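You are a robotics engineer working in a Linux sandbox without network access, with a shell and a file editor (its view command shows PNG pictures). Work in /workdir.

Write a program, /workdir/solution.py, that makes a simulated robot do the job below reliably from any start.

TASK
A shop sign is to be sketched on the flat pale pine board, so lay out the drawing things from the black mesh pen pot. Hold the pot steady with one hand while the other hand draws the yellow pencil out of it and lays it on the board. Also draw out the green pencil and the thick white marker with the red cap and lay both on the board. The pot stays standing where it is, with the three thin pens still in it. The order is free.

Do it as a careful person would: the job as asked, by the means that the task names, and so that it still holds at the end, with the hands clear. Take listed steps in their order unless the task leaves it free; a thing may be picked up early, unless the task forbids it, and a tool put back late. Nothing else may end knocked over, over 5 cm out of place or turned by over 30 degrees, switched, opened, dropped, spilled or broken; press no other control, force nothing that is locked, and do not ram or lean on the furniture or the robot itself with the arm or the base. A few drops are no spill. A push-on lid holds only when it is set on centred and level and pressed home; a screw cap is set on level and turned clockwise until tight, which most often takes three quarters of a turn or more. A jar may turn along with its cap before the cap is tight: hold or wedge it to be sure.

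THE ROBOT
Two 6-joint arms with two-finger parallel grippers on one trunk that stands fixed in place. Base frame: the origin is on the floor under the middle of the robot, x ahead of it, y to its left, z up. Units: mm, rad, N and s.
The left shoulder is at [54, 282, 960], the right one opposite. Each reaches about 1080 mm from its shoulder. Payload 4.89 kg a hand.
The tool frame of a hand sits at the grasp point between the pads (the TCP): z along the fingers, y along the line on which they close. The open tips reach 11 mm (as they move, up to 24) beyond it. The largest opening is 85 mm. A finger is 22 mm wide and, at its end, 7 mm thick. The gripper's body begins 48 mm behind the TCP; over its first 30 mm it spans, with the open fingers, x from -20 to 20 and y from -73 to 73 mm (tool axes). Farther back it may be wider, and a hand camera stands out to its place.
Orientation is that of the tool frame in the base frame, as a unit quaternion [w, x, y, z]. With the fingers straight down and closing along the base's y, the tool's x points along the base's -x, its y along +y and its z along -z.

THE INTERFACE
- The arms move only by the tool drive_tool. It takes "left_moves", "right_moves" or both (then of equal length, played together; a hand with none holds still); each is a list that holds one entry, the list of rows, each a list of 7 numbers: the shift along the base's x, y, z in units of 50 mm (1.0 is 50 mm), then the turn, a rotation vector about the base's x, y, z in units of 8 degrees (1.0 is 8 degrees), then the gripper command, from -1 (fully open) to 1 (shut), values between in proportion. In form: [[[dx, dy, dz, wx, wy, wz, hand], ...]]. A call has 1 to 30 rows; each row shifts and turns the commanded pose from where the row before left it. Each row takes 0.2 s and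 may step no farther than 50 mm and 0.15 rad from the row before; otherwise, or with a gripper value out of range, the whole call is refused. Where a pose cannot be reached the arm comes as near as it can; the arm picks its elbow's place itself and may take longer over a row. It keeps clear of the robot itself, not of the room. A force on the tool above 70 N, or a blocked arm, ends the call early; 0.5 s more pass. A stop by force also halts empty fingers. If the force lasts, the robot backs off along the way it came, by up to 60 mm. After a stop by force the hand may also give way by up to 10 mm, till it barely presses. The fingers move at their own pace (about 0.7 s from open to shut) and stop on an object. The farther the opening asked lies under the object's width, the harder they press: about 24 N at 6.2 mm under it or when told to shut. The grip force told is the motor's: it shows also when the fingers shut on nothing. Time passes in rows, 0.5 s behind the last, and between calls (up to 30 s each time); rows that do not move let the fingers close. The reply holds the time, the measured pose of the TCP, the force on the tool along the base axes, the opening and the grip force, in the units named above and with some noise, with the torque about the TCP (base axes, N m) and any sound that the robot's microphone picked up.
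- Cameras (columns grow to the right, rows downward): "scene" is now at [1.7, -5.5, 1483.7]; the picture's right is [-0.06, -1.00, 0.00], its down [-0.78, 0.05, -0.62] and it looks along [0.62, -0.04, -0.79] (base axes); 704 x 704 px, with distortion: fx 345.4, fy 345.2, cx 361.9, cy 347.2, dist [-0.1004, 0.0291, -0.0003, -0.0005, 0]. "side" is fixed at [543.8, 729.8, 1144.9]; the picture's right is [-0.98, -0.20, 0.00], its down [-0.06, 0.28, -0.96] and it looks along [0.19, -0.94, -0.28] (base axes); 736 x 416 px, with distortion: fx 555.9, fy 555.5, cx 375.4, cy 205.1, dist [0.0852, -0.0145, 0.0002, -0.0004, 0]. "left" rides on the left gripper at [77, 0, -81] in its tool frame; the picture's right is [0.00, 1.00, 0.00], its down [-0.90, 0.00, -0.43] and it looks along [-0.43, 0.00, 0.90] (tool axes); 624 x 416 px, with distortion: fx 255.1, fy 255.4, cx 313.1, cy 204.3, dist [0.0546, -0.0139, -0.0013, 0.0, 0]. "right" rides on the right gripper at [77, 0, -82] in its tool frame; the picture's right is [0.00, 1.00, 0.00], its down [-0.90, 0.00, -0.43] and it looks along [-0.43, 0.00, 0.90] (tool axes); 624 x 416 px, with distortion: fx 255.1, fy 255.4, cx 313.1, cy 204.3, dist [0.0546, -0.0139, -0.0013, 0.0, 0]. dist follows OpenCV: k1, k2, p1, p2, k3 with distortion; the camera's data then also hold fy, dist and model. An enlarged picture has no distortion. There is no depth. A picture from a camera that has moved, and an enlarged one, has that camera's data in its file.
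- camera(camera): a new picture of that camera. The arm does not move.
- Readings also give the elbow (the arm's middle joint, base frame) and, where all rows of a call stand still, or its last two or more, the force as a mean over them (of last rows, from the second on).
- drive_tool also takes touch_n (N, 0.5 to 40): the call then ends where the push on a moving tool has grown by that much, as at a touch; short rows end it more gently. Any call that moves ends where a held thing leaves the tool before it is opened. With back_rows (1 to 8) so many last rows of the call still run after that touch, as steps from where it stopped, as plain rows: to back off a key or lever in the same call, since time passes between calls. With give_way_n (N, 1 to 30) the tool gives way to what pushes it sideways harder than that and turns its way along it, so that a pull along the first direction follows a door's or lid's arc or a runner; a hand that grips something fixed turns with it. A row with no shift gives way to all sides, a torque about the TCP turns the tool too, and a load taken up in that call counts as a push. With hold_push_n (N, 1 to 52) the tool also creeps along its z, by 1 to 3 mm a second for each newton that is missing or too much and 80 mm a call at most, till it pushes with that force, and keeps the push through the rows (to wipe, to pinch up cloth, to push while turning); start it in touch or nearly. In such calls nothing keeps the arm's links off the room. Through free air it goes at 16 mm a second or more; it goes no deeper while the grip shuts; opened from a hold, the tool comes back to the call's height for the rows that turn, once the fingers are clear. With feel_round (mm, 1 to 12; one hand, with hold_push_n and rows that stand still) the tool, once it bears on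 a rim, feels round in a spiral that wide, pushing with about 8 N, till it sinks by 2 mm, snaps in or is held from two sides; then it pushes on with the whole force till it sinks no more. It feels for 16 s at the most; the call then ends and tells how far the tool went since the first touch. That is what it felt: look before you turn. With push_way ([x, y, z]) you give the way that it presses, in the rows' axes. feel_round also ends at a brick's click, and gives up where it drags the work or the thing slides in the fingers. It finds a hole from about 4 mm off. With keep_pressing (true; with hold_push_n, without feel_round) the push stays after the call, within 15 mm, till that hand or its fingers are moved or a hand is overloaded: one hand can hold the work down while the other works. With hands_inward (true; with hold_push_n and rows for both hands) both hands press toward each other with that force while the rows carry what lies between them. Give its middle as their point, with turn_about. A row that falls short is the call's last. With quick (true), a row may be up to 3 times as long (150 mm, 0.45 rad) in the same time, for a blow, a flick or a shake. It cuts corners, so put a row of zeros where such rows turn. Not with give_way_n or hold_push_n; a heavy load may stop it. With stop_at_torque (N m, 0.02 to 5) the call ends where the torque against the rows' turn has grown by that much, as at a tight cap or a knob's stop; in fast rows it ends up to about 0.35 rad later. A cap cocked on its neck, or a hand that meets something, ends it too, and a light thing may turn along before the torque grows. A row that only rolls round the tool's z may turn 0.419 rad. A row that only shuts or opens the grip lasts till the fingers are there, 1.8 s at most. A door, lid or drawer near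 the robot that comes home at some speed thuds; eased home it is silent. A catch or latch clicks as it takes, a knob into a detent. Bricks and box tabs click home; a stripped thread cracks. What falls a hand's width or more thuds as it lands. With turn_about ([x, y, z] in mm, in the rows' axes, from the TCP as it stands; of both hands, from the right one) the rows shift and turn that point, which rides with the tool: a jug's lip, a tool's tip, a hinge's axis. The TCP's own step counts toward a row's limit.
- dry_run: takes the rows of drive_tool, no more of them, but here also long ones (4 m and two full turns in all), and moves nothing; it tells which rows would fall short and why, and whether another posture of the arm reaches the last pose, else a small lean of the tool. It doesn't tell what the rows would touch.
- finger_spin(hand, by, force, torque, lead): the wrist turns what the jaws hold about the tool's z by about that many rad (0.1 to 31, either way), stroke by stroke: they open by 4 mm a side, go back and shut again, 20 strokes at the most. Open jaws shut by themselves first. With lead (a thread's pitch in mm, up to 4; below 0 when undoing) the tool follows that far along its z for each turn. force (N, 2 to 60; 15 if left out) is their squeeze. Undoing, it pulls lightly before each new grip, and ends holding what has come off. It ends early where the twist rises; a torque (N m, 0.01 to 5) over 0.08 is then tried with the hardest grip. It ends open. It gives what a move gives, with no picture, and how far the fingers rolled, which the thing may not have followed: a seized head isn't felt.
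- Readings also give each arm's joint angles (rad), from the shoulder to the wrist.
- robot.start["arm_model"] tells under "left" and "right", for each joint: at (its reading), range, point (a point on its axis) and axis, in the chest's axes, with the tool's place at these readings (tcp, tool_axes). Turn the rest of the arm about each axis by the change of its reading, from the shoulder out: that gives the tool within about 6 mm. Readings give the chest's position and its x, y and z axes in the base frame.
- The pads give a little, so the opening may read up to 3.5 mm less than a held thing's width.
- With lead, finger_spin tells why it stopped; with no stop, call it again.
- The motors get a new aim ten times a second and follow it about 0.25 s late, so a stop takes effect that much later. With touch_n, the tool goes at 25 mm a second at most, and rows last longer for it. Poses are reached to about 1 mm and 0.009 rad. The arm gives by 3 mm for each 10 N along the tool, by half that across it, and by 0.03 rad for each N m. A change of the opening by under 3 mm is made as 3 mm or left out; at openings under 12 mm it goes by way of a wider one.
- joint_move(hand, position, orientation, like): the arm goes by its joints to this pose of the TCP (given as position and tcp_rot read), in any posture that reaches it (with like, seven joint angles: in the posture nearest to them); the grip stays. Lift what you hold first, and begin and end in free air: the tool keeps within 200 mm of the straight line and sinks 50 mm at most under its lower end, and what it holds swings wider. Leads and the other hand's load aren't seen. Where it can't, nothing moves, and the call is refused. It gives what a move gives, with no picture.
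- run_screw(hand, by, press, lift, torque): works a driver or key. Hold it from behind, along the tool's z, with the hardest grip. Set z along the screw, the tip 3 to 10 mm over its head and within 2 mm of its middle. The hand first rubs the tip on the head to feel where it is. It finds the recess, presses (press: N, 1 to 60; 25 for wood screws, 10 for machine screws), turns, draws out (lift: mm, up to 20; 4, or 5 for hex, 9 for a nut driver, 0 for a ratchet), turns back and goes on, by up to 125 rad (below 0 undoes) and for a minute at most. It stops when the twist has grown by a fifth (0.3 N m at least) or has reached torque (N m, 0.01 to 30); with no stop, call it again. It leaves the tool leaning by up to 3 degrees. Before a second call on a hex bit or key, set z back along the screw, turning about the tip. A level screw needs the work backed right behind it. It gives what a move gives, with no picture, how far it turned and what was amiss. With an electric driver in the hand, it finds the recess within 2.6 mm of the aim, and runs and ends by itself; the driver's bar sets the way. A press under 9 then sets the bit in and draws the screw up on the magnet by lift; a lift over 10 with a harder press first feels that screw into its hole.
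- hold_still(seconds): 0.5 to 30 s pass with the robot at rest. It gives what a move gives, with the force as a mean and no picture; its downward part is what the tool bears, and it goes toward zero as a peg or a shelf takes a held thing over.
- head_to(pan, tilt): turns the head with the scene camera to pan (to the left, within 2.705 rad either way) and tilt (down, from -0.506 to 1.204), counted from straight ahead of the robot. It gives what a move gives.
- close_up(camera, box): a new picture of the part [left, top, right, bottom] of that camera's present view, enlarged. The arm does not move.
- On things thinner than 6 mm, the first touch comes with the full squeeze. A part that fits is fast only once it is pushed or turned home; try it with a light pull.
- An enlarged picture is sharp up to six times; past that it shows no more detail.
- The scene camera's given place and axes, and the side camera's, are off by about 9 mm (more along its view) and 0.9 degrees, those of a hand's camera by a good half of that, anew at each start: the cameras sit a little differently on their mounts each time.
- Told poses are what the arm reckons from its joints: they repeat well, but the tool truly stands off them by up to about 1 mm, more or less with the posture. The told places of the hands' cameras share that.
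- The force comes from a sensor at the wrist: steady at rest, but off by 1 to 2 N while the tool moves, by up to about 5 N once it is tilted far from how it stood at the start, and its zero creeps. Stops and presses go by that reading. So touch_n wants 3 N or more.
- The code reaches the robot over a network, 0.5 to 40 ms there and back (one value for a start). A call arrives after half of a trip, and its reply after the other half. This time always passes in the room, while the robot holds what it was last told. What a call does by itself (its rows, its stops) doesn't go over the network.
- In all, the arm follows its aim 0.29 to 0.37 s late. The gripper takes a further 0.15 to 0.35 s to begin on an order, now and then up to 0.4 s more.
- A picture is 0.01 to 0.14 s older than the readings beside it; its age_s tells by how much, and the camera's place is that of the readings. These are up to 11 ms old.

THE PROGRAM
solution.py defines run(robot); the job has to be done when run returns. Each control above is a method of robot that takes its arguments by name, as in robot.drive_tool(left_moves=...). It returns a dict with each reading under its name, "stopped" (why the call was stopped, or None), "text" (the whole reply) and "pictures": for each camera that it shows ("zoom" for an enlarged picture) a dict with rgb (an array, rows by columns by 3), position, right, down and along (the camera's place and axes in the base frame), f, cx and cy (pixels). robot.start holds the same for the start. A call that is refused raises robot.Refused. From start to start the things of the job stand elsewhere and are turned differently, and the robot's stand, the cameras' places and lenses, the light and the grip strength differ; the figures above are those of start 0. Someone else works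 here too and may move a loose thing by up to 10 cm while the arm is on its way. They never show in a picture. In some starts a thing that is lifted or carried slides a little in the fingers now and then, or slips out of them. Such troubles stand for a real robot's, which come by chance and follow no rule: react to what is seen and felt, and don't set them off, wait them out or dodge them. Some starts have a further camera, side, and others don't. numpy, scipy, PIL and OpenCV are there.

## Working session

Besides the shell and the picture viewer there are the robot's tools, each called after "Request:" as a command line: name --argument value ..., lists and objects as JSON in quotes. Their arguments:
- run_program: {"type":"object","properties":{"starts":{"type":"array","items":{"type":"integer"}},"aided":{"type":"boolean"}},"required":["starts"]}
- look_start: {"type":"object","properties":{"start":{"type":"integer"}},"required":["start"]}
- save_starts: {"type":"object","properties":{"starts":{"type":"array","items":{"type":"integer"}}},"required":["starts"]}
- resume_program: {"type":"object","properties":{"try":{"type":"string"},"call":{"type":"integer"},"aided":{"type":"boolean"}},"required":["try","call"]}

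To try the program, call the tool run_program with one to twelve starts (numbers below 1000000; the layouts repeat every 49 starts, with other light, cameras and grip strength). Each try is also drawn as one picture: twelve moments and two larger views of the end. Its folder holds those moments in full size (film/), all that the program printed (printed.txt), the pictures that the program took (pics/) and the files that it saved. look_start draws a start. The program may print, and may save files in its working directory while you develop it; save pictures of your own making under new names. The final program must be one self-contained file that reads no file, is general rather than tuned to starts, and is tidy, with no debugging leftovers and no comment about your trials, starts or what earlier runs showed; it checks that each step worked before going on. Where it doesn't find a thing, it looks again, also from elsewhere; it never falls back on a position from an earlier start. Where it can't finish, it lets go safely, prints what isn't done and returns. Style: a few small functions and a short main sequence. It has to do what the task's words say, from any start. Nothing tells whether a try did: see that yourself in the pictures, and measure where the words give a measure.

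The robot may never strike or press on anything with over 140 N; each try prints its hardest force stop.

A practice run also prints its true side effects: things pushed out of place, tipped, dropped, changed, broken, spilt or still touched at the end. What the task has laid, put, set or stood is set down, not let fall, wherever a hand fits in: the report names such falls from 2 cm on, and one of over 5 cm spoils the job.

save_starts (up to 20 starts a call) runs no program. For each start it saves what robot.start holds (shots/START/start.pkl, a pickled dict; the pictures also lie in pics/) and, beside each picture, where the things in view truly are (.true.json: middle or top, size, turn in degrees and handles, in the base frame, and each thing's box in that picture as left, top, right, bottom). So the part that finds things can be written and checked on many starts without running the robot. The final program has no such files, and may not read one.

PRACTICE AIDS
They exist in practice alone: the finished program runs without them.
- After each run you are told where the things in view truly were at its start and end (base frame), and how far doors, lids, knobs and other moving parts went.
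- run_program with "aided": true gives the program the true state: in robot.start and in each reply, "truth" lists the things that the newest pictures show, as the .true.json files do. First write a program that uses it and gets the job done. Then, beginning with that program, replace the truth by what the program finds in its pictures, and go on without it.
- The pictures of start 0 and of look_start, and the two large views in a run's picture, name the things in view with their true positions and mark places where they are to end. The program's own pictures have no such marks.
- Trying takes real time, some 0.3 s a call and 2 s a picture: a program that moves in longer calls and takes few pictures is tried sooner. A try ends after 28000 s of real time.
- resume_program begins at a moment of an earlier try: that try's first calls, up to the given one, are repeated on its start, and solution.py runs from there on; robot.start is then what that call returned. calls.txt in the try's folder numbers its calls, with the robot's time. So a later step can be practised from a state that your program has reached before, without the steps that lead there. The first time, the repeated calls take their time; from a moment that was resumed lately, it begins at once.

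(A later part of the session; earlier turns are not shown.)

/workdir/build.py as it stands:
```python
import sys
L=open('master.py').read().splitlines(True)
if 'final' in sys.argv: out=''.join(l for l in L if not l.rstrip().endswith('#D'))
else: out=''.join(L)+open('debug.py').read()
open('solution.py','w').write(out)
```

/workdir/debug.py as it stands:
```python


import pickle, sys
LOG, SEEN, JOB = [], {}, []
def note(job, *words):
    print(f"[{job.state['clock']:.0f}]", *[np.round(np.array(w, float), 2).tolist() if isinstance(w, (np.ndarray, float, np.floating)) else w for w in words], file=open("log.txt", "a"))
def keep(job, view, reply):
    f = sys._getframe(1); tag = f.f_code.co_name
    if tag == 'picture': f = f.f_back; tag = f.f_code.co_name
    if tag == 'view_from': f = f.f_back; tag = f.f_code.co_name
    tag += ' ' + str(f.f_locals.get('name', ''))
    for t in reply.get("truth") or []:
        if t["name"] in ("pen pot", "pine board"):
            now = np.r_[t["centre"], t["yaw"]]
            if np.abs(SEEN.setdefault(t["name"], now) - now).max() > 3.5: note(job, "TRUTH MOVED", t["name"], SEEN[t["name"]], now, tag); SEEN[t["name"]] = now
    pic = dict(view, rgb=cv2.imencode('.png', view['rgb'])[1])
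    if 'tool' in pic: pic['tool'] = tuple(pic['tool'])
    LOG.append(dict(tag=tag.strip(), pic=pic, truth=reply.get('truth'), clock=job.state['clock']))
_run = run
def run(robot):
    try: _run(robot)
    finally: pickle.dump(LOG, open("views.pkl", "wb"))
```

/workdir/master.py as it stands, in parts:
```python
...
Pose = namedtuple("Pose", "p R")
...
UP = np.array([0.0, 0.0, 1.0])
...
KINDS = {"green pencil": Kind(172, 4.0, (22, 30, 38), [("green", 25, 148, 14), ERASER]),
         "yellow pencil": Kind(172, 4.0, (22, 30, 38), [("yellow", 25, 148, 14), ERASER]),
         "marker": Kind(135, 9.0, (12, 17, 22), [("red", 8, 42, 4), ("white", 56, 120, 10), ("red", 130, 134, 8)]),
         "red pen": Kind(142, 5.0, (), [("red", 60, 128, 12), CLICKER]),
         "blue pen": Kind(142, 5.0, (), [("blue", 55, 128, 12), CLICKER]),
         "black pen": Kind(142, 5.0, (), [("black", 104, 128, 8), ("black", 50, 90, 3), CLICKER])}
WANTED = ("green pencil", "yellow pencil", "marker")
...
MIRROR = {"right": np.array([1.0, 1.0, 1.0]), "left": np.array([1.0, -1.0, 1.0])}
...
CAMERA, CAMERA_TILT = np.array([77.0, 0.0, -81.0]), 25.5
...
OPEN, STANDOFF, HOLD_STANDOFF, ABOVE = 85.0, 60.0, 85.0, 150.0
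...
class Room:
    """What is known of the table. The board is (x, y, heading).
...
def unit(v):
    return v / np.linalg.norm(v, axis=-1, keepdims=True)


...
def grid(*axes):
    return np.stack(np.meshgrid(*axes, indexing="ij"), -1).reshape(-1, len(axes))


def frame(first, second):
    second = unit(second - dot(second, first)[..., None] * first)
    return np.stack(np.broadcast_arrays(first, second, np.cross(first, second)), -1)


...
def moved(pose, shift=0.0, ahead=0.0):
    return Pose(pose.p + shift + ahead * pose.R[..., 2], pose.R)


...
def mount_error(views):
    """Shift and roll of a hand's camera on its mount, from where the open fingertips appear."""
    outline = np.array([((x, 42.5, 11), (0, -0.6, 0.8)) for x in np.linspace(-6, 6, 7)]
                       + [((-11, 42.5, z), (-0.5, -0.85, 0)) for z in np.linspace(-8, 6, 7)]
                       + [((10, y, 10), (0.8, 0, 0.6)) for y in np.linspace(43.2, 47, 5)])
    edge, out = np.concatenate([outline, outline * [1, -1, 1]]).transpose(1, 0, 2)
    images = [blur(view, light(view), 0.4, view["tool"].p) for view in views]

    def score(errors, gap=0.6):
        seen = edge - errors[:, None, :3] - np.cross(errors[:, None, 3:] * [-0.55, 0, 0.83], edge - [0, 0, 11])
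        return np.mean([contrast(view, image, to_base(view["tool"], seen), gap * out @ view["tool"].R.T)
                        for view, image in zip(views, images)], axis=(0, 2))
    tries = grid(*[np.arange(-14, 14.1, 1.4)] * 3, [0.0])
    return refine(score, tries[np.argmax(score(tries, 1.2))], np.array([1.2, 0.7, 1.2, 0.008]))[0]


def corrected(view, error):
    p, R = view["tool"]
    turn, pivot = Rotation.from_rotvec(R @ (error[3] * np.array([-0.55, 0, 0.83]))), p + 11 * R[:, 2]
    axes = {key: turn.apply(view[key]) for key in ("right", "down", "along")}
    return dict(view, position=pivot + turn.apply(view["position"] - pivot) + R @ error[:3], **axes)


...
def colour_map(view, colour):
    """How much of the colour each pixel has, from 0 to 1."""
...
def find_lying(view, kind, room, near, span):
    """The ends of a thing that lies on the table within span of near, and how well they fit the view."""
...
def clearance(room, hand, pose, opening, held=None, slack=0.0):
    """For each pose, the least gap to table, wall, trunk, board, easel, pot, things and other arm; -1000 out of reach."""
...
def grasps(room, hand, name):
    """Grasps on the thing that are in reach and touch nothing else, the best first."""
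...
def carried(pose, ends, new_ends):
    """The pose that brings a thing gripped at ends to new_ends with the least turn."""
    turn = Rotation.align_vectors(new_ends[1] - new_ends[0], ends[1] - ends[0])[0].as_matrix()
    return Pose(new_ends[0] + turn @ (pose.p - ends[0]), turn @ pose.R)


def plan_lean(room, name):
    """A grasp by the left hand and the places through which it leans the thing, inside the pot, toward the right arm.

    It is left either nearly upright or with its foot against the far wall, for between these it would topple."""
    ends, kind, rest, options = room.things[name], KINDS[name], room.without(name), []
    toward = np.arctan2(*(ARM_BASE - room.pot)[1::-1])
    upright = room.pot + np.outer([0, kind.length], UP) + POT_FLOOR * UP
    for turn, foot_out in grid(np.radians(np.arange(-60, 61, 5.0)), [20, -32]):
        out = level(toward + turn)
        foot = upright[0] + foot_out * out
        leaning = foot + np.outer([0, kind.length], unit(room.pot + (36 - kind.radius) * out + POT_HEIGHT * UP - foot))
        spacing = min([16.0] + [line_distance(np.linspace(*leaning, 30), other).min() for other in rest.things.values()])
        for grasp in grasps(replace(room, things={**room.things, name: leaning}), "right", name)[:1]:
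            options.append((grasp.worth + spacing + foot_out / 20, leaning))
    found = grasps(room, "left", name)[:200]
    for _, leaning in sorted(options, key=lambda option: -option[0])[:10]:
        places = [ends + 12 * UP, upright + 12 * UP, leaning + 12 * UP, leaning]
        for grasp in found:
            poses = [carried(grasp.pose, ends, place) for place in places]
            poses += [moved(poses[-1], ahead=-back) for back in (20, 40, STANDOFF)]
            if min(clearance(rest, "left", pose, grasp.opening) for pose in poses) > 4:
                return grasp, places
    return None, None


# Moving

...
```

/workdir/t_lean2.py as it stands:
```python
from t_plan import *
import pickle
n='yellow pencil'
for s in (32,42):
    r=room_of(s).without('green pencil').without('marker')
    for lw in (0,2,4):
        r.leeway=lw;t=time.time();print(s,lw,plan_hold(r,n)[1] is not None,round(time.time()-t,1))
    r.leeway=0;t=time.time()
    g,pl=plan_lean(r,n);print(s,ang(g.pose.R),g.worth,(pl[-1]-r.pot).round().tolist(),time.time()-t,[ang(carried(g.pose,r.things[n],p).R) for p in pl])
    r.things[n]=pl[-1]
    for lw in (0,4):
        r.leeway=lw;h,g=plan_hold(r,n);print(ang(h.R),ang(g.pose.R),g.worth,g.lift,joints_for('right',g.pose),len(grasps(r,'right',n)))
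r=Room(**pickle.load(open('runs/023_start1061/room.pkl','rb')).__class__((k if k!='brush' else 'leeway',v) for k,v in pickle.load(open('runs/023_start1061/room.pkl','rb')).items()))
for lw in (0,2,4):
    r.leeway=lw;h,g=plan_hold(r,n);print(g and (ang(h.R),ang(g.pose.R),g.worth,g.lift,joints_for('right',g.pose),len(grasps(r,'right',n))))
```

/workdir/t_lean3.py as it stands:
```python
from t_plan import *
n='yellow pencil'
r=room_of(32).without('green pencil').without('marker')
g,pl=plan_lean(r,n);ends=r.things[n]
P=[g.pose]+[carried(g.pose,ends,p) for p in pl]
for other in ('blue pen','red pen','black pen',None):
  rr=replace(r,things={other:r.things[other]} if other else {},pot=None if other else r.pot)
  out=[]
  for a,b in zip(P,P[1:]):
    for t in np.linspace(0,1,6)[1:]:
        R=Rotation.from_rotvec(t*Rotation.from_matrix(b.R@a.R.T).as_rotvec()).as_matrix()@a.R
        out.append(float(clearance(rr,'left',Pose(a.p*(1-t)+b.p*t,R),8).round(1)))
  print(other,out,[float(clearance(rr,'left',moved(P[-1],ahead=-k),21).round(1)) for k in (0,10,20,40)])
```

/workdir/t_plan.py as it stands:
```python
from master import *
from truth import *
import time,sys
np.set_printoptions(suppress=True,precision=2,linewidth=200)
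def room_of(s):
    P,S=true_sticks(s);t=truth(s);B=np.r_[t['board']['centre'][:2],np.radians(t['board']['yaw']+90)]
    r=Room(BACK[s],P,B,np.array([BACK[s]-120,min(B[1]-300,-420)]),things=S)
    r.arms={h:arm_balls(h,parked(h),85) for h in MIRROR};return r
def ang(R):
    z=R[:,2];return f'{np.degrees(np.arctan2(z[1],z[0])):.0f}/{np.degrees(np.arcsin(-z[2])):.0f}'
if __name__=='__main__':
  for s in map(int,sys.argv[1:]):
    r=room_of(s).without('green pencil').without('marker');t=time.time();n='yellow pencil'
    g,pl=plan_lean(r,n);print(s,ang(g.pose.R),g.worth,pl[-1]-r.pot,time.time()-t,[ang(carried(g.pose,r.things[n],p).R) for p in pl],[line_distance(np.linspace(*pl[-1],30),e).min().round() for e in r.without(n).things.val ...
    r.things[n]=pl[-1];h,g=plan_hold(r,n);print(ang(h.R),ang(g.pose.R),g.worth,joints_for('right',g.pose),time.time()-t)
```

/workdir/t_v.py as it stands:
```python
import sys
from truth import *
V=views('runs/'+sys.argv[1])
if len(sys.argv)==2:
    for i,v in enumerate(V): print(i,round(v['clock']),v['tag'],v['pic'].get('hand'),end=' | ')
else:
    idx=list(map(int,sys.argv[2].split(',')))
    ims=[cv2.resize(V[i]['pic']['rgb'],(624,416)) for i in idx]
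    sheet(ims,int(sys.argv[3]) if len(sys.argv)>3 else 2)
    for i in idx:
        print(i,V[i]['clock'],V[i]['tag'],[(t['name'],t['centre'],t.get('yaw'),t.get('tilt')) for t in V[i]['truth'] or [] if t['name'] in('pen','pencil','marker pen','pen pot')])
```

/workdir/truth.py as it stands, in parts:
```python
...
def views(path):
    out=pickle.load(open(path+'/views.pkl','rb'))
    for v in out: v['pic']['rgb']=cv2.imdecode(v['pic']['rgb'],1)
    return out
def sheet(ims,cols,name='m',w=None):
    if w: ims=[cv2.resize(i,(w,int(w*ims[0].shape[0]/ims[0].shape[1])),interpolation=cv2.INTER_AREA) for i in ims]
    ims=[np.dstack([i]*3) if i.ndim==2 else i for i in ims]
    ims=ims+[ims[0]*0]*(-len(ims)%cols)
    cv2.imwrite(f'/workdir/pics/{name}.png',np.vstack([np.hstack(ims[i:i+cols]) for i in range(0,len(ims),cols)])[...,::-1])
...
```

```bash
cd /workdir; cp master.py old/master_027.py; python3 - <<'E'
s=open('master.py').read()
def rep(a,b,n=1):
    global s
    assert s.count(a)==n,(a,s.count(a))
    s=s.replace(a,b)
rep('''    tries = grid(*[np.arange(-14, 14.1, 1.4)] * 3, [0.0])
''','''    across, along = np.arange(-17, 17.1, 1.4), np.arange(-36, 36.1, 3.0)
    tries = grid(across, across, along) @ np.c_[frame(unit(11 * UP - CAMERA), np.array([0, 1, 0])).T[::-1], np.zeros(3)]
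''')
a=s.index('    found = grasps(room, "left", name)[:200]');b=s.index("# Moving")
s=s[:a]+'''    found = grasps(room, "left", name)[:300:3]
    for _, leaning in sorted(options, key=lambda option: -option[0])[:10] if found else []:
        places = np.concatenate([np.linspace(ends, upright, 3), np.linspace(upright, leaning, 5)[1:]]) + 25 * UP
        places = [*places, leaning + 12 * UP, leaning]
        gaps = [min(lean_gap(rest, grasp, ends, places), 9) for grasp in found]
        if max(gaps) > 4:
            return found[np.argmax(gaps)], places
    return None, None


'''+s[b:]
rep('''def plan_lean(room, name):''','''def lean_gap(room, grasp, ends, places):
    """The least clearance while the grasp moves a thing from ends through places, lets go and backs off."""
    poses = [carried(grasp.pose, ends, place) for place in places]
    poses += [moved(poses[-1], ahead=-back) for back in (10, 20, 40, STANDOFF)]
    return clearance(room, grasp.hand, Pose(*map(np.array, zip(*poses))), grasp.opening).min()


def plan_lean(room, name):''')
open('master.py','w').write(s)
E
python3 t_lean2.py | head -12; python3 t_lean3.py | cut -c1-330; cat > t_mt.py <<'E'
from t_plan import *
import re,glob,os
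A=[]
for f in sorted(glob.glob('runs/0[12]*/log.txt')):
    l=[l for l in open(f) if ' survey ' in l]
    if not l: continue
    m=re.findall(r'\[[-0-9., ]+\]',l[-1])
    A+= [(f[5:-8],h,np.array(eval(x))) for h,x in zip('lr',m[1:3])]
E=np.array([a[2][:3] for a in A])@np.array([[.9,0,.43],[0,1,0],[-.43,0,.9]]).T
print(len(E),E.std(0),np.abs(E).max(0));print([(A[i][0],A[i][1],E[i].round().tolist()) for i in np.argsort(-np.abs(E[:,2]))[:8]])
for run in ['027_start179','027_start81','027_start228','019_start47','018_start28','019_start106']:
    V=views('runs/'+run)[:7]
    for h in MIRROR:
        vs=[dict(v['pic'],tool=Pose(*v['pic']['tool'])) for v in V if v['pic'].get('hand')==h];t=time.time()
        print(run,h,mount_error(vs),round(time.time()-t,1),end=' | ')
    print(re.search(r'survey (\[.*?\] \[.*?\])',open(f'runs/{run}/log.txt').read()).group(1))
E
python3 t_mt.py
```

```text
32 0 False 0.2
32 2 False 0.2
32 4 False 0.2
32 -55/42 12.717108022460655 [[5.0, 32.0, 3.0], [-9.0, -63.0, 146.0]] 1.3265085220336914 ['-55/42', '-56/39', '-57/36', '-52/42', '-46/48', '-37/53', '-27/56', '-27/56', '-27/56']
-50/20 45/26 9.062553206923477 [-11.87 -82.89 163.  ] [0.64 1.57 0.19 2.87 1.44 0.48] 5
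-50/20 45/22 10.91388903163237 [-11.87 -82.89 163.  ] [0.63 1.56 0.25 3.   1.43 0.45] 18
42 0 False 0.2
42 2 False 0.2
42 4 False 0.2
42 5/50 12.950272153501244 [[-14.0, -14.0, 3.0], [-30.0, -29.0, 174.0]] 3.678567886352539 ['5/50', '8/48', '11/46', '12/45', '13/43', '14/42', '14/40', '14/40', '14/40']
-50/20 45/26 13.196010460502457 [  0.   0. 163.] [ 0.61  1.46  0.41  2.98  1.41 -0.08] 99
-50/20 45/26 13.37009030325808 [  0.   0. 163.] [ 0.61  1.44  0.45  3.    1.41 -0.08] 121
blue pen [21.3, 24.4, 27.8, 31.2, 34.6, 33.1, 31.5, 30.2, 29.3, 28.8, 28.6, 28.7, 29.3, 30.2, 31.5, 29.8, 28.2, 26.7, 25.4, 24.2, 22.6, 21.1, 19.9, 18.9, 18.2, 17.2, 16.5, 16.1, 16.1, 16.2, 15.9, 15.9, 16.2, 16.6, 17.2, 16.1, 15.3, 14.1, 12.9, 12.1, 11.4, 9.7, 8.2, 6.9, 5.5] [9.9, 12.1, 12.0, 13.0]
red pen [31.3, 35.1, 39.0, 43.1, 47.4, 45.4, 43.7, 42.2, 41.0, 40.0, 39.3, 38.3, 36.6, 34.9, 33.4, 33.5, 33.8, 34.2, 34.8, 35.5, 35.8, 36.3, 36.9, 37.8, 38.5, 38.5, 38.7, 39.2, 39.8, 40.7, 41.1, 41.6, 42.3, 43.2, 44.3, 42.9, 41.5, 39.8, 38.2, 36.7, 35.4, 34.2, 33.1, 32.0, 31.1] [32.1, 32.2, 34.5, 38.2]
black pen [20.2, 22.7, 24.9, 27.7, 30.9, 29.6, 28.5, 27.8, 27.6, 27.7, 28.1, 29.0, 30.2, 31.7, 33.5, 32.8, 32.3, 31.9, 31.7, 31.6, 31.2, 31.1, 31.1, 31.3, 31.7, 31.9, 32.2, 32.8, 33.5, 34.4, 35.1, 35.8, 36.8, 37.9, 39.1, 38.9, 38.7, 38.5, 38.1, 37.8, 37.7, 37.5, 37.4, 36.6, 35.4] [31.6, 33.8, 37.4, 47.0]
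None [45.9, 50.9, 55.9, 60.9, 65.9, 66.0, 66.2, 66.4, 66.5, 66.7, 66.7, 66.8, 66.9, 67.0, 67.0, 66.6, 66.1, 65.7, 65.2, 64.8, 63.7, 62.6, 61.5, 60.5, 59.4, 57.7, 56.0, 54.3, 52.6, 51.0, 48.9, 46.9, 45.0, 43.2, 41.6, 39.1, 36.6, 34.1, 31.6, 29.1, 26.9, 24.7, 22.5, 20.3, 18.2] [19.0, 25.4, 32.8, 49.0]
172 [3.4  3.28 6.25] [ 8.53  9.36 23.2 ]
[('027_start179', 'l', [5.0, 4.0, -23.0]), ('018_start40', 'l', [0.0, 1.0, 16.0]), ('020_start161', 'r', [-2.0, -2.0, 15.0]), ('015_start30', 'l', [0.0, 4.0, -15.0]), ('015_start33', 'l', [1.0, 9.0, -14.0]), ('019_start112', 'r', [2.0, -2.0, -14.0]), ('020_start94', 'r', [1.0, 2.0, -14.0]), ('027_start228', 'l', [-3.0, -1.0, -13.0])]
027_start179 right [7.72 0.92 2.56 0.01] 0.3 | 027_start179 left [ 15.12   4.19 -19.52   0.01] 0.3 | [-4.69, -4.46, -10.21, 0.0] [7.71, 0.91, 2.56, 0.01]
027_start81 right [-1.54 -2.17  7.74  0.  ] 0.3 | 027_start81 left [-4.45 -2.45  3.86 -0.01] 0.2 | [-4.45, -2.46, 3.86, -0.01] [-1.55, -2.17, 7.74, 0.0]
027_start228 right [ 2.83  0.2  -1.14  0.  ] 0.2 | 027_start228 left [  2.77  -1.15 -12.99  -0.01] 0.3 | [2.78, -1.15, -13.0, -0.01] [2.83, 0.2, -1.14, 0.0]
019_start47 right [-0.33  1.14  4.14 -0.01] 0.3 | 019_start47 left [4.11 2.76 4.08 0.01] 0.3 | [4.11, 2.76, 4.09, 0.01] [-0.35, 1.14, 4.14, -0.01]
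018_start28 right [ 1.84 -3.77  0.64 -0.  ] 0.2 | 018_start28 left [ 1.59  3.85 -5.27  0.01] 0.2 | [1.58, 3.85, -5.27, 0.01] [1.85, -3.77, 0.64, -0.0]
019_start106 right [-2.39 -0.71  5.12  0.  ] 0.3 | 019_start106 left [-4.7  -2.33 -0.53  0.  ] 0.3 | [-4.7, -2.33, -0.52, 0.0] [-2.34, -0.84, 5.32, 0.0]
```

```bash
cd /workdir; python3 - <<'E'
s=open('master.py').read()
a='''    return clearance(room, grasp.hand, Pose(*map(np.array, zip(*poses))), grasp.opening).min()
'''
assert a in s
s=s.replace(a,'''    path = Pose(*map(np.array, zip(*poses)))
    return min(clearance(room, grasp.hand, path, opening).min() for opening in (grasp.opening, 0.0))
''')
open('master.py','w').write(s)
E
python3 t_lean2.py | sed -n '4p;10p'; python3 t_lean3.py | head -1 | cut -c1-330; python3 build.py
```

```text
32 15/42 12.489372302467826 [[5.0, 32.0, 3.0], [-9.0, -63.0, 146.0]] 1.434380292892456 ['15/42', '12/42', '9/42', '16/39', '21/35', '26/30', '29/26', '29/26', '29/26']
42 5/50 12.950272153501244 [[-14.0, -14.0, 3.0], [-30.0, -29.0, 174.0]] 3.7293715476989746 ['5/50', '8/48', '11/46', '12/45', '13/43', '14/42', '14/40', '14/40', '14/40']
blue pen [22.0, 25.2, 28.6, 32.1, 35.6, 34.6, 33.9, 33.6, 33.6, 33.2, 32.6, 32.4, 32.5, 33.0, 33.9, 32.3, 30.9, 29.6, 28.4, 27.5, 26.1, 24.9, 23.9, 23.2, 22.7, 22.0, 20.5, 19.2, 18.2, 17.5, 16.6, 16.0, 15.8, 15.9, 16.3, 15.3, 14.6, 14.2, 14.0, 13.6, 13.3, 13.2, 13.2, 13.2, 13.2] [8.0, 8.0, 10.9, 23.0]
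```

Request:
run_program --starts '[81,179,375,424,473,522,336,1047]'

```text
start 81: the program ran to its end; ended at 610 s after 310 calls; force stops 0; side effects: none; picture: runs/028_start81/film.png
truly, at the start (base frame, mm): pen pot middle [838.0, 410.0, 784.0], turned -136.0 degrees; pencil middle [846.0, 379.0, 824.0], turned 105.0 degrees; pine board middle [718.0, -97.0, 745.0], turned -6.0 degrees; pencil middle [830.0, 440.0, 824.0], turned -74.0 degrees; marker pen middle [852.0, 420.0, 806.0], turned -29.0 degrees; pen middle [810.0, 416.0, 810.0], turned -16.0 degrees; pen middle [817.0, 391.0, 810.0], turned 46.0 degrees
truly, at the end (base frame, mm): pen pot middle [839.0, 408.0, 784.0], turned -136.0 degrees; pencil middle [663.0, -91.0, 759.0], turned -96.0 degrees; pine board middle [718.0, -97.0, 745.0], turned -6.0 degrees; pencil middle [774.0, -102.0, 759.0], turned -96.0 degrees; marker pen middle [717.0, -99.0, 763.0], turned -96.0 degrees; table easel middle [808.0, -470.0, 938.0], turned -138.0 degrees; dust cloth middle [418.0, -759.0, 756.0], its own corners [[579.0, -820.0, 736.0], [400.0, -809.0, 736.0], [250.0, -709.0, 736.0], [471.0, -701.0, 738.0]], 20% lying open; pen middle [811.0, 415.0, 809.0], turned -16.0 degrees; pen middle [819.0, 388.0, 810.0], turned 56.0 degrees
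Looking again: the thing slipped out of the left hand
Looking again: the thing slipped out of the left hand
Looking again: the thing slipped out of the left hand
Looking again: the thing slipped out of the right hand
Done: both pencils and the marker lie on the board.

start 179: the program ran to its end; ended at 347 s after 177 calls; force stops 0; side effects: none; picture: runs/028_start179/film.png
truly, at the start (base frame, mm): pen pot middle [838.0, 410.0, 784.0], turned -136.0 degrees; pencil middle [846.0, 379.0, 824.0], turned 105.0 degrees; pine board middle [718.0, -97.0, 745.0], turned -6.0 degrees; pencil middle [830.0, 440.0, 824.0], turned -74.0 degrees; marker pen middle [852.0, 420.0, 806.0], turned -29.0 degrees
truly, at the end (base frame, mm): pen pot middle [839.0, 409.0, 784.0], turned -136.0 degrees; pencil middle [660.0, -92.0, 759.0], turned -96.0 degrees; pine board middle [718.0, -97.0, 745.0], turned -6.0 degrees; pencil middle [774.0, -103.0, 759.0], turned -96.0 degrees; marker pen middle [716.0, -99.0, 765.0], turned -96.0 degrees; table easel middle [808.0, -470.0, 938.0], turned -138.0 degrees; dust cloth middle [418.0, -759.0, 756.0], its own corners [[579.0, -820.0, 736.0], [400.0, -809.0, 736.0], [250.0, -709.0, 736.0], [471.0, -701.0, 738.0]], 20% lying open; pen middle [811.0, 416.0, 809.0], turned -16.0 degrees; pen middle [819.0, 389.0, 810.0], turned 57.0 degrees
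Done: both pencils and the marker lie on the board.

start 375: the program ran to its end; ended at 800 s after 411 calls; force stops 0; side effects: none; picture: runs/028_start375/film.png
truly, at the start (base frame, mm): pen pot middle [838.0, 410.0, 784.0], turned -136.0 degrees; pencil middle [846.0, 379.0, 824.0], turned 105.0 degrees; pine board middle [718.0, -97.0, 745.0], turned -6.0 degrees; pencil middle [830.0, 440.0, 824.0], turned -74.0 degrees; marker pen middle [852.0, 420.0, 806.0], turned -29.0 degrees; pen middle [810.0, 416.0, 810.0], turned -16.0 degrees; pen middle [817.0, 391.0, 810.0], turned 46.0 degrees
truly, at the end (base frame, mm): pen pot middle [838.0, 409.0, 784.0], turned -135.0 degrees; pencil middle [661.0, -91.0, 759.0], turned -96.0 degrees; pine board middle [718.0, -97.0, 745.0], turned -6.0 degrees; pencil middle [773.0, -102.0, 759.0], turned -96.0 degrees; marker pen middle [716.0, -102.0, 765.0], turned -96.0 degrees; table easel middle [808.0, -470.0, 938.0], turned -138.0 degrees; dust cloth middle [418.0, -759.0, 756.0], its own corners [[579.0, -820.0, 736.0], [400.0, -809.0, 736.0], [250.0, -709.0, 736.0], [471.0, -701.0, 738.0]], 20% lying open; pen middle [810.0, 415.0, 809.0], turned -16.0 degrees; pen middle [819.0, 389.0, 810.0], turned 57.0 degrees
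Looking again: the thing slipped out of the left hand
Looking again: the thing slipped out of the left hand
Looking again: nothing that is left to do is in reach
Looking again: nothing that is left to do is in reach
Looking again: nothing that is left to do is in reach
Looking again: nothing that is left to do is in reach
Looking again: nothing that is left to do is in reach
Not done: the yellow pencil is not laid on the board

start 424: the program ran to its end; ended at 643 s after 319 calls; force stops 0; side effects: none; picture: runs/028_start424/film.png
truly, at the start (base frame, mm): pen pot middle [838.0, 410.0, 784.0], turned -136.0 degrees; pencil middle [846.0, 379.0, 824.0], turned 105.0 degrees; pine board middle [718.0, -97.0, 745.0], turned -6.0 degrees; pencil middle [830.0, 440.0, 824.0], turned -74.0 degrees; marker pen middle [852.0, 420.0, 806.0], turned -29.0 degrees; pen middle [810.0, 416.0, 810.0], turned -16.0 degrees; pen middle [817.0, 391.0, 810.0], turned 46.0 degrees; pen middle [865.0, 401.0, 810.0], turned 160.0 degrees
truly, at the end (base frame, mm): pen pot middle [838.0, 408.0, 784.0], turned -136.0 degrees; pencil middle [662.0, -90.0, 759.0], turned -96.0 degrees; pine board middle [718.0, -97.0, 745.0], turned -6.0 degrees; pencil middle [770.0, -118.0, 759.0], turned -96.0 degrees; marker pen middle [717.0, -94.0, 765.0], turned -96.0 degrees; table easel middle [808.0, -470.0, 938.0], turned -138.0 degrees; dust cloth middle [418.0, -759.0, 756.0], its own corners [[579.0, -820.0, 736.0], [400.0, -809.0, 736.0], [250.0, -709.0, 736.0], [471.0, -701.0, 738.0]], 20% lying open; pen middle [810.0, 415.0, 809.0], turned -16.0 degrees; pen middle [818.0, 388.0, 810.0], turned 53.0 degrees
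Looking again: the thing slipped out of the left hand
Looking again: the green pencil is not seen where it was
Looking again: the thing slipped out of the right hand
Looking again: the thing slipped out of the right hand
Done: both pencils and the marker lie on the board.

start 473: the program ran to its end; ended at 361 s after 176 calls; force stops 0; side effects: none; picture: runs/028_start473/film.png
truly, at the start (base frame, mm): pen pot middle [838.0, 410.0, 784.0], turned -136.0 degrees; pencil middle [846.0, 379.0, 824.0], turned 105.0 degrees; pine board middle [718.0, -97.0, 745.0], turned -6.0 degrees; pencil middle [830.0, 440.0, 824.0], turned -74.0 degrees; marker pen middle [852.0, 420.0, 806.0], turned -29.0 degrees; pen middle [810.0, 416.0, 810.0], turned -16.0 degrees; pen middle [817.0, 391.0, 810.0], turned 46.0 degrees
truly, at the end (base frame, mm): pen pot middle [839.0, 409.0, 784.0], turned -136.0 degrees; pencil middle [660.0, -87.0, 759.0], turned -96.0 degrees; pine board middle [718.0, -97.0, 745.0], turned -6.0 degrees; pencil middle [773.0, -98.0, 759.0], turned -96.0 degrees; marker pen middle [714.0, -94.0, 765.0], turned -96.0 degrees; table easel middle [808.0, -470.0, 938.0], turned -138.0 degrees; dust cloth middle [418.0, -759.0, 756.0], its own corners [[579.0, -820.0, 736.0], [400.0, -809.0, 736.0], [250.0, -709.0, 736.0], [471.0, -701.0, 738.0]], 20% lying open; pen middle [811.0, 416.0, 809.0], turned -16.0 degrees; pen middle [819.0, 389.0, 810.0], turned 55.0 degrees
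Done: both pencils and the marker lie on the board.

start 522: the program ran to its end; ended at 344 s after 169 calls; force stops 0; side effects: none; picture: runs/028_start522/film.png
truly, at the start (base frame, mm): pen pot middle [838.0, 410.0, 784.0], turned -136.0 degrees; pencil middle [846.0, 379.0, 824.0], turned 105.0 degrees; pine board middle [718.0, -97.0, 745.0], turned -6.0 degrees; pencil middle [830.0, 440.0, 824.0], turned -74.0 degrees; marker pen middle [852.0, 420.0, 806.0], turned -29.0 degrees; pen middle [810.0, 416.0, 810.0], turned -16.0 degrees; pen middle [817.0, 391.0, 810.0], turned 46.0 degrees
truly, at the end (base frame, mm): pen pot middle [838.0, 410.0, 784.0], turned -135.0 degrees; pencil middle [662.0, -91.0, 759.0], turned -96.0 degrees; pine board middle [718.0, -97.0, 745.0], turned -6.0 degrees; pencil middle [772.0, -101.0, 759.0], turned -96.0 degrees; marker pen middle [715.0, -96.0, 765.0], turned -96.0 degrees; table easel middle [808.0, -470.0, 938.0], turned -138.0 degrees; dust cloth middle [418.0, -759.0, 756.0], its own corners [[579.0, -820.0, 736.0], [400.0, -809.0, 736.0], [250.0, -709.0, 736.0], [471.0, -701.0, 738.0]], 20% lying open; pen middle [811.0, 416.0, 809.0], turned -16.0 degrees; pen middle [819.0, 390.0, 810.0], turned 56.0 degrees
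Done: both pencils and the marker lie on the board.

start 336: the program ran to its end; ended at 426 s after 212 calls; force stops 0; side effects: none; picture: runs/028_start336/film.png
truly, at the start (base frame, mm): pen pot middle [864.0, 360.0, 784.0], turned 1.0 degrees; pencil middle [879.0, 388.0, 824.0], turned -118.0 degrees; pine board middle [798.0, -91.0, 745.0], turned -26.0 degrees; pencil middle [849.0, 332.0, 824.0], turned 63.0 degrees; marker pen middle [847.0, 362.0, 806.0], turned 107.0 degrees; pen middle [850.0, 385.0, 810.0], turned -63.0 degrees; pen middle [880.0, 336.0, 810.0], turned 121.0 degrees
truly, at the end (base frame, mm): pen pot middle [863.0, 359.0, 784.0], turned 0.0 degrees; pencil middle [777.0, -78.0, 759.0], turned 64.0 degrees; pine board middle [798.0, -91.0, 745.0], turned -26.0 degrees; pencil middle [751.0, -59.0, 759.0], turned -116.0 degrees; marker pen middle [805.0, -82.0, 764.0], turned 63.0 degrees; table easel middle [808.0, -470.0, 938.0], turned -138.0 degrees; dust cloth middle [418.0, -759.0, 756.0], its own corners [[579.0, -820.0, 736.0], [400.0, -809.0, 736.0], [251.0, -709.0, 736.0], [471.0, -700.0, 738.0]], 20% lying open
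Looking again: the thing slipped out of the left hand
Done: both pencils and the marker lie on the board.

start 1047: the program ran to its end; ended at 305 s after 148 calls; force stops 0; side effects: none; picture: runs/028_start1047/film.png
truly, at the start (base frame, mm): pen pot middle [935.0, 171.0, 784.0], turned -103.0 degrees; pencil middle [959.0, 149.0, 824.0], turned 138.0 degrees; pine board middle [743.0, -56.0, 745.0], turned -175.0 degrees; pencil middle [911.0, 192.0, 824.0], turned -41.0 degrees; marker pen middle [941.0, 186.0, 806.0], turned 4.0 degrees; earring card middle [956.0, 540.0, 1306.0], turned -90.0 degrees; earring card middle [956.0, 420.0, 1306.0], turned -90.0 degrees
truly, at the end (base frame, mm): pen pot middle [935.0, 170.0, 784.0], turned -103.0 degrees; pencil middle [686.0, -60.0, 759.0], turned -85.0 degrees; pine board middle [743.0, -56.0, 745.0], turned -175.0 degrees; pencil middle [798.0, -50.0, 759.0], turned -85.0 degrees; marker pen middle [740.0, -56.0, 765.0], turned -86.0 degrees; table easel middle [858.0, -520.0, 938.0], turned -138.0 degrees
Looking again: the pot or the board is not where the first look showed it
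Done: both pencils and the marker lie on the board.
```

```bash
cd /workdir; grep -E "yellow|FAILED" runs/028_start375/log.txt | sed 's/\.0\b//g' | cut -c1-120 | tail -32 | head -22; grep -E "head|survey|FAILED" runs/028_start1047/log.txt | sed 's/\.0\b//g' | cut -c1-150; python3 t_v.py 028_start375 | tr '|' '\n' | awk '$2>480 && $2<580' | tr '\n' '|'
```

```text
[570]    wide yellow pencil 0.24 [[650, -178, 759], [668, -7, 759]]
[578]    near yellow pencil 0.14 [[651, -178, 759], [670, -7, 759]]
[584]    wide yellow pencil 0.37 [[652, -181, 759], [670, -10, 759]]
[591]    near yellow pencil 0.13 [[651, -178, 759], [670, -7, 759]]
[591] FAILED nothing that is left to do is in reach
[621]    yellow pencil 0 [[864, 429, 738], [821, 378, 897]]
[621]    lying yellow pencil 0.11 [[652, -179, 759], [670, -8, 759]]
[626]    wide yellow pencil 0.27 [[649, -192, 759], [668, -21, 759]]
[633]    near yellow pencil 0.13 [[651, -178, 759], [670, -7, 759]]
[640]    wide yellow pencil 0.26 [[649, -178, 759], [670, -7, 759]]
[647]    near yellow pencil 0.13 [[651, -178, 759], [671, -7, 759]]
[654]    wide yellow pencil 0.39 [[650, -180, 759], [669, -9, 759]]
[661]    near yellow pencil 0.13 [[651, -178, 759], [670, -7, 759]]
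[661] FAILED nothing that is left to do is in reach
[690]    yellow pencil 0 [[864, 428, 738], [821, 377, 896]]
[690]    lying yellow pencil 0.11 [[651, -179, 759], [671, -8, 759]]
[695]    wide yellow pencil 0.28 [[649, -192, 759], [668, -21, 759]]
[703]    near yellow pencil 0.13 [[651, -178, 759], [670, -7, 759]]
[709]    wide yellow pencil 0.26 [[649, -178, 759], [669, -7, 759]]
[717]    near yellow pencil 0.14 [[651, -178, 759], [670, -8, 759]]
[723]    wide yellow pencil 0.39 [[652, -181, 759], [670, -10, 759]]
[730]    near yellow pencil 0.13 [[651, -178, 759], [670, -7, 759]]
[6] head 1035 [989, 160, 735] 0.45 [783.89, -69.85, 1.64] 0.93
[34] survey [0.78, 4.51, -5.84, -0] [-6.21, -3.1, 5.58, -0.01] [934.31, 168.4, 735] 0.23 [740.67, -56.81, 1.65] 0.89 5
[34] FAILED the pot or the board is not where the first look showed it
[36] head 1035 [989, 160, 735] 0.45 [783.79, -69.79, 1.64] 0.92
[65] survey [0.66, 4.51, -5.86, -0] [-6.23, -3.24, 5.61, -0] [934.34, 168.56, 735] 0.25 [740.87, -57.33, 1.66] 0.9 5
[108] head 1035 [989, 160, 735] 0.49 [787.82, -70.53, 1.64] 0.73
[136] survey [0.5, 4.5, -5.82, -0] [-6.23, -3.3, 5.55, -0.01] [933.9, 169.05, 735] 0.29 [741.04, -57.41, 1.66] 0.89 5
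[206] head 1035 [989, 160, 735] 0.51 [787.95, -69.6, 1.65] 0.73
[234] survey [0.34, 4.47, -5.78, -0] [-6.21, -3.33, 5.5, -0] [933.66, 167.87, 735] 0.26 [741.25, -57.25, 1.66] 0.88 5
[277] head 1035 [989, 160, 735] 0.57 [787.92, -70.1, 1.65] 0.72
[305] survey [0.47, 4.56, -5.66, 0] [-6.25, -3.29, 5.44, -0.01] [933.64, 167.68, 735] 0.34 [741.05, -57.1, 1.66] 0.9 5
 73 486 wide_views None | 74 490 seek yellow pencil right | 75 497 wide_views right | 76 504 seek yellow pencil right | 77 511 wide_views left | 78 518 seek yellow pencil right | 79 523 wide_views None | 80 526 take_views left | 81 528 take_views left | 82 531 take_views left | 83 542 take_views right | 84 544 take_views right | 85 547 take_views right | 86 556 wide_views None | 87 560 seek yellow pencil right | 88 567 wide_views right | 89 574 seek yellow pencil right |
```

```bash
cd /workdir; python3 - <<'E'
from t_plan import *
V=views('runs/028_start375');W=views('runs/028_start1047')
v=V[74]['pic'];c=colour_map(v,'yellow')
sheet([cv2.resize(i,(468,312)) for i in [V[85]['pic']['rgb'],v['rgb'],(255*c).astype(np.uint8),W[1]['pic']['rgb'],W[3]['pic']['rgb'],W[5]['pic']['rgb']]],3)
E
```

```text
(no output)
```

View /workdir/pics/m.png

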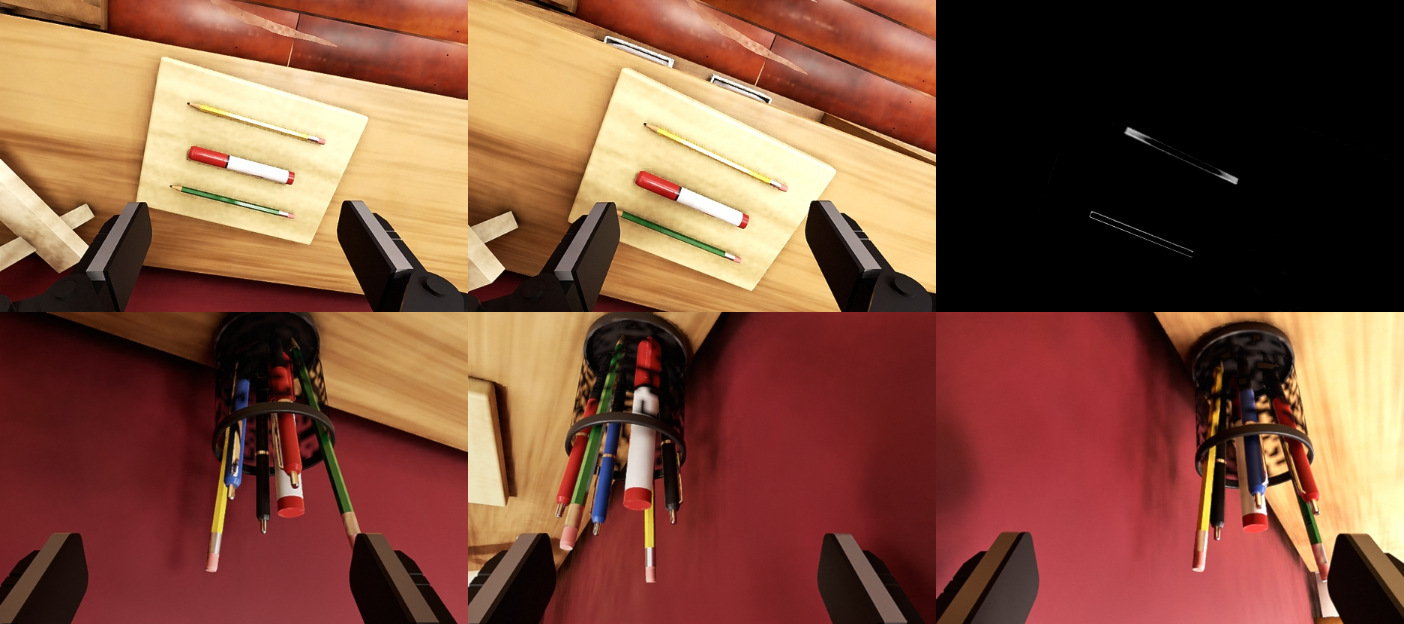

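```bash
cd /workdir; cat > t_fp.py <<'E'
from t_plan import *
import re,glob
H=[];FP={n:[] for n in WANTED};TP={n:[] for n in WANTED}
for f in sorted(glob.glob('runs/01[5-9]*/log.txt')+glob.glob('runs/02[078]*/log.txt')):
    L=open(f).read().splitlines()
    h=[l for l in L if '] head' in l];s=[l for l in L if '] survey' in l]
    if not s: continue
    g=lambda l,i:np.array(eval(re.findall(r'\[[-0-9., ]+\]',l)[i]))
    H.append(g(h[0],1)[:2]-g(s[0],3)[:2])
    for l in L:
        m=re.search(r'lying (.*?) ([0-9.]+) ',l)
        if m: TP[m.group(1)].append(float(m.group(2)))
    if '019' in f or '020' in f or '028' in f:
        V=views(f[:-8]);ob=[v for v,w in zip(V,V[1:]+[dict(tag='')]) if v['tag']=='take_views' and w['tag']!='take_views']
        if len(ob)!=len(s): continue
        blocks=' \n'.join(L).split('] survey')[1:]
        for v,l,b in list(zip(ob,s,blocks))[1:3]:
            r=Room(back=g(l,4)[0]+175,board=g(l,4));view=corrected(dict(v['pic'],tool=Pose(*v['pic']['tool'])),g(l,2))
            for n in WANTED:
                m=re.search(r'\]    '+n+r' ([0-9.]+)',b)
                if m and float(m.group(1))>0.2: FP[n].append(find_lying(view,KINDS[n],r,r.board,150)[1])
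H=np.array(H);print(len(H),H.mean(0),H.std(0),np.sort(H[:,0])[[0,1,2,-3,-2,-1]],np.abs(H[:,1]).max())
for n in WANTED: print(n,'false',len(FP[n]),np.sort(FP[n])[::-1][:8],'true',len(TP[n]),np.sort(TP[n])[:26])
E
python3 t_fp.py
```

```text
74 [-2.01 -0.05] [17.54 12.31] [-43.53 -32.35 -30.38  27.11  29.97  54.69] 31.44999999999999
green pencil false 1 [0.] true 280 [0.   0.   0.   0.   0.   0.   0.18 0.18 0.19 0.25 0.26 0.28 0.28 0.3  0.3  0.31 0.31 0.31 0.31 0.32 0.32 0.33 0.34 0.34 0.36 0.36]
yellow pencil false 46 [0.12 0.11 0.11 0.1  0.1  0.09 0.09 0.09] true 140 [0.08 0.09 0.09 0.11 0.11 0.11 0.11 0.11 0.12 0.12 0.2  0.21 0.23 0.24 0.24 0.25 0.26 0.27 0.29 0.3  0.31 0.35 0.36 0.38 0.38 0.39]
marker false 55 [0.19 0.18 0.12 0.12 0.09 0.09 0.08 0.08] true 133 [0.05 0.08 0.08 0.08 0.09 0.15 0.17 0.18 0.18 0.22 0.23 0.25 0.25 0.25 0.26 0.26 0.26 0.26 0.27 0.27 0.27 0.27 0.27 0.28 0.28 0.28]
```

```bash
cd /workdir; ls; wc -l master.py; cat build.py
```

```text
a0.txt
a1.txt
build.py
cache.pkl
debug.py
master.py
old
pics
runs
shots
solution.py
src
start0
t_37.py
t_43.py
t_acc.py
t_all.py
t_bd.py
t_bd2.py
t_cache.py
t_cal.py
t_dbg.py
t_end.py
t_fit.py
t_fp.py
t_geo.py
t_h2.py
t_hold.py
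t_k.py
t_lean.py
t_lean2.py
t_lean3.py
t_list.py
t_list2.py
t_log.py
t_mt.py
t_ov.py
t_pen.py
t_plan.py
t_pr.py
t_pres.py
t_sc.py
t_st.py
t_tp.py
t_v.py
t_wall.py
t_why.py
truth.py
1039 master.py
import sys
L=open('master.py').read().splitlines(True)
if 'final' in sys.argv: out=''.join(l for l in L if not l.rstrip().endswith('#D'))
else: out=''.join(L)+open('debug.py').read()
open('solution.py','w').write(out)
```

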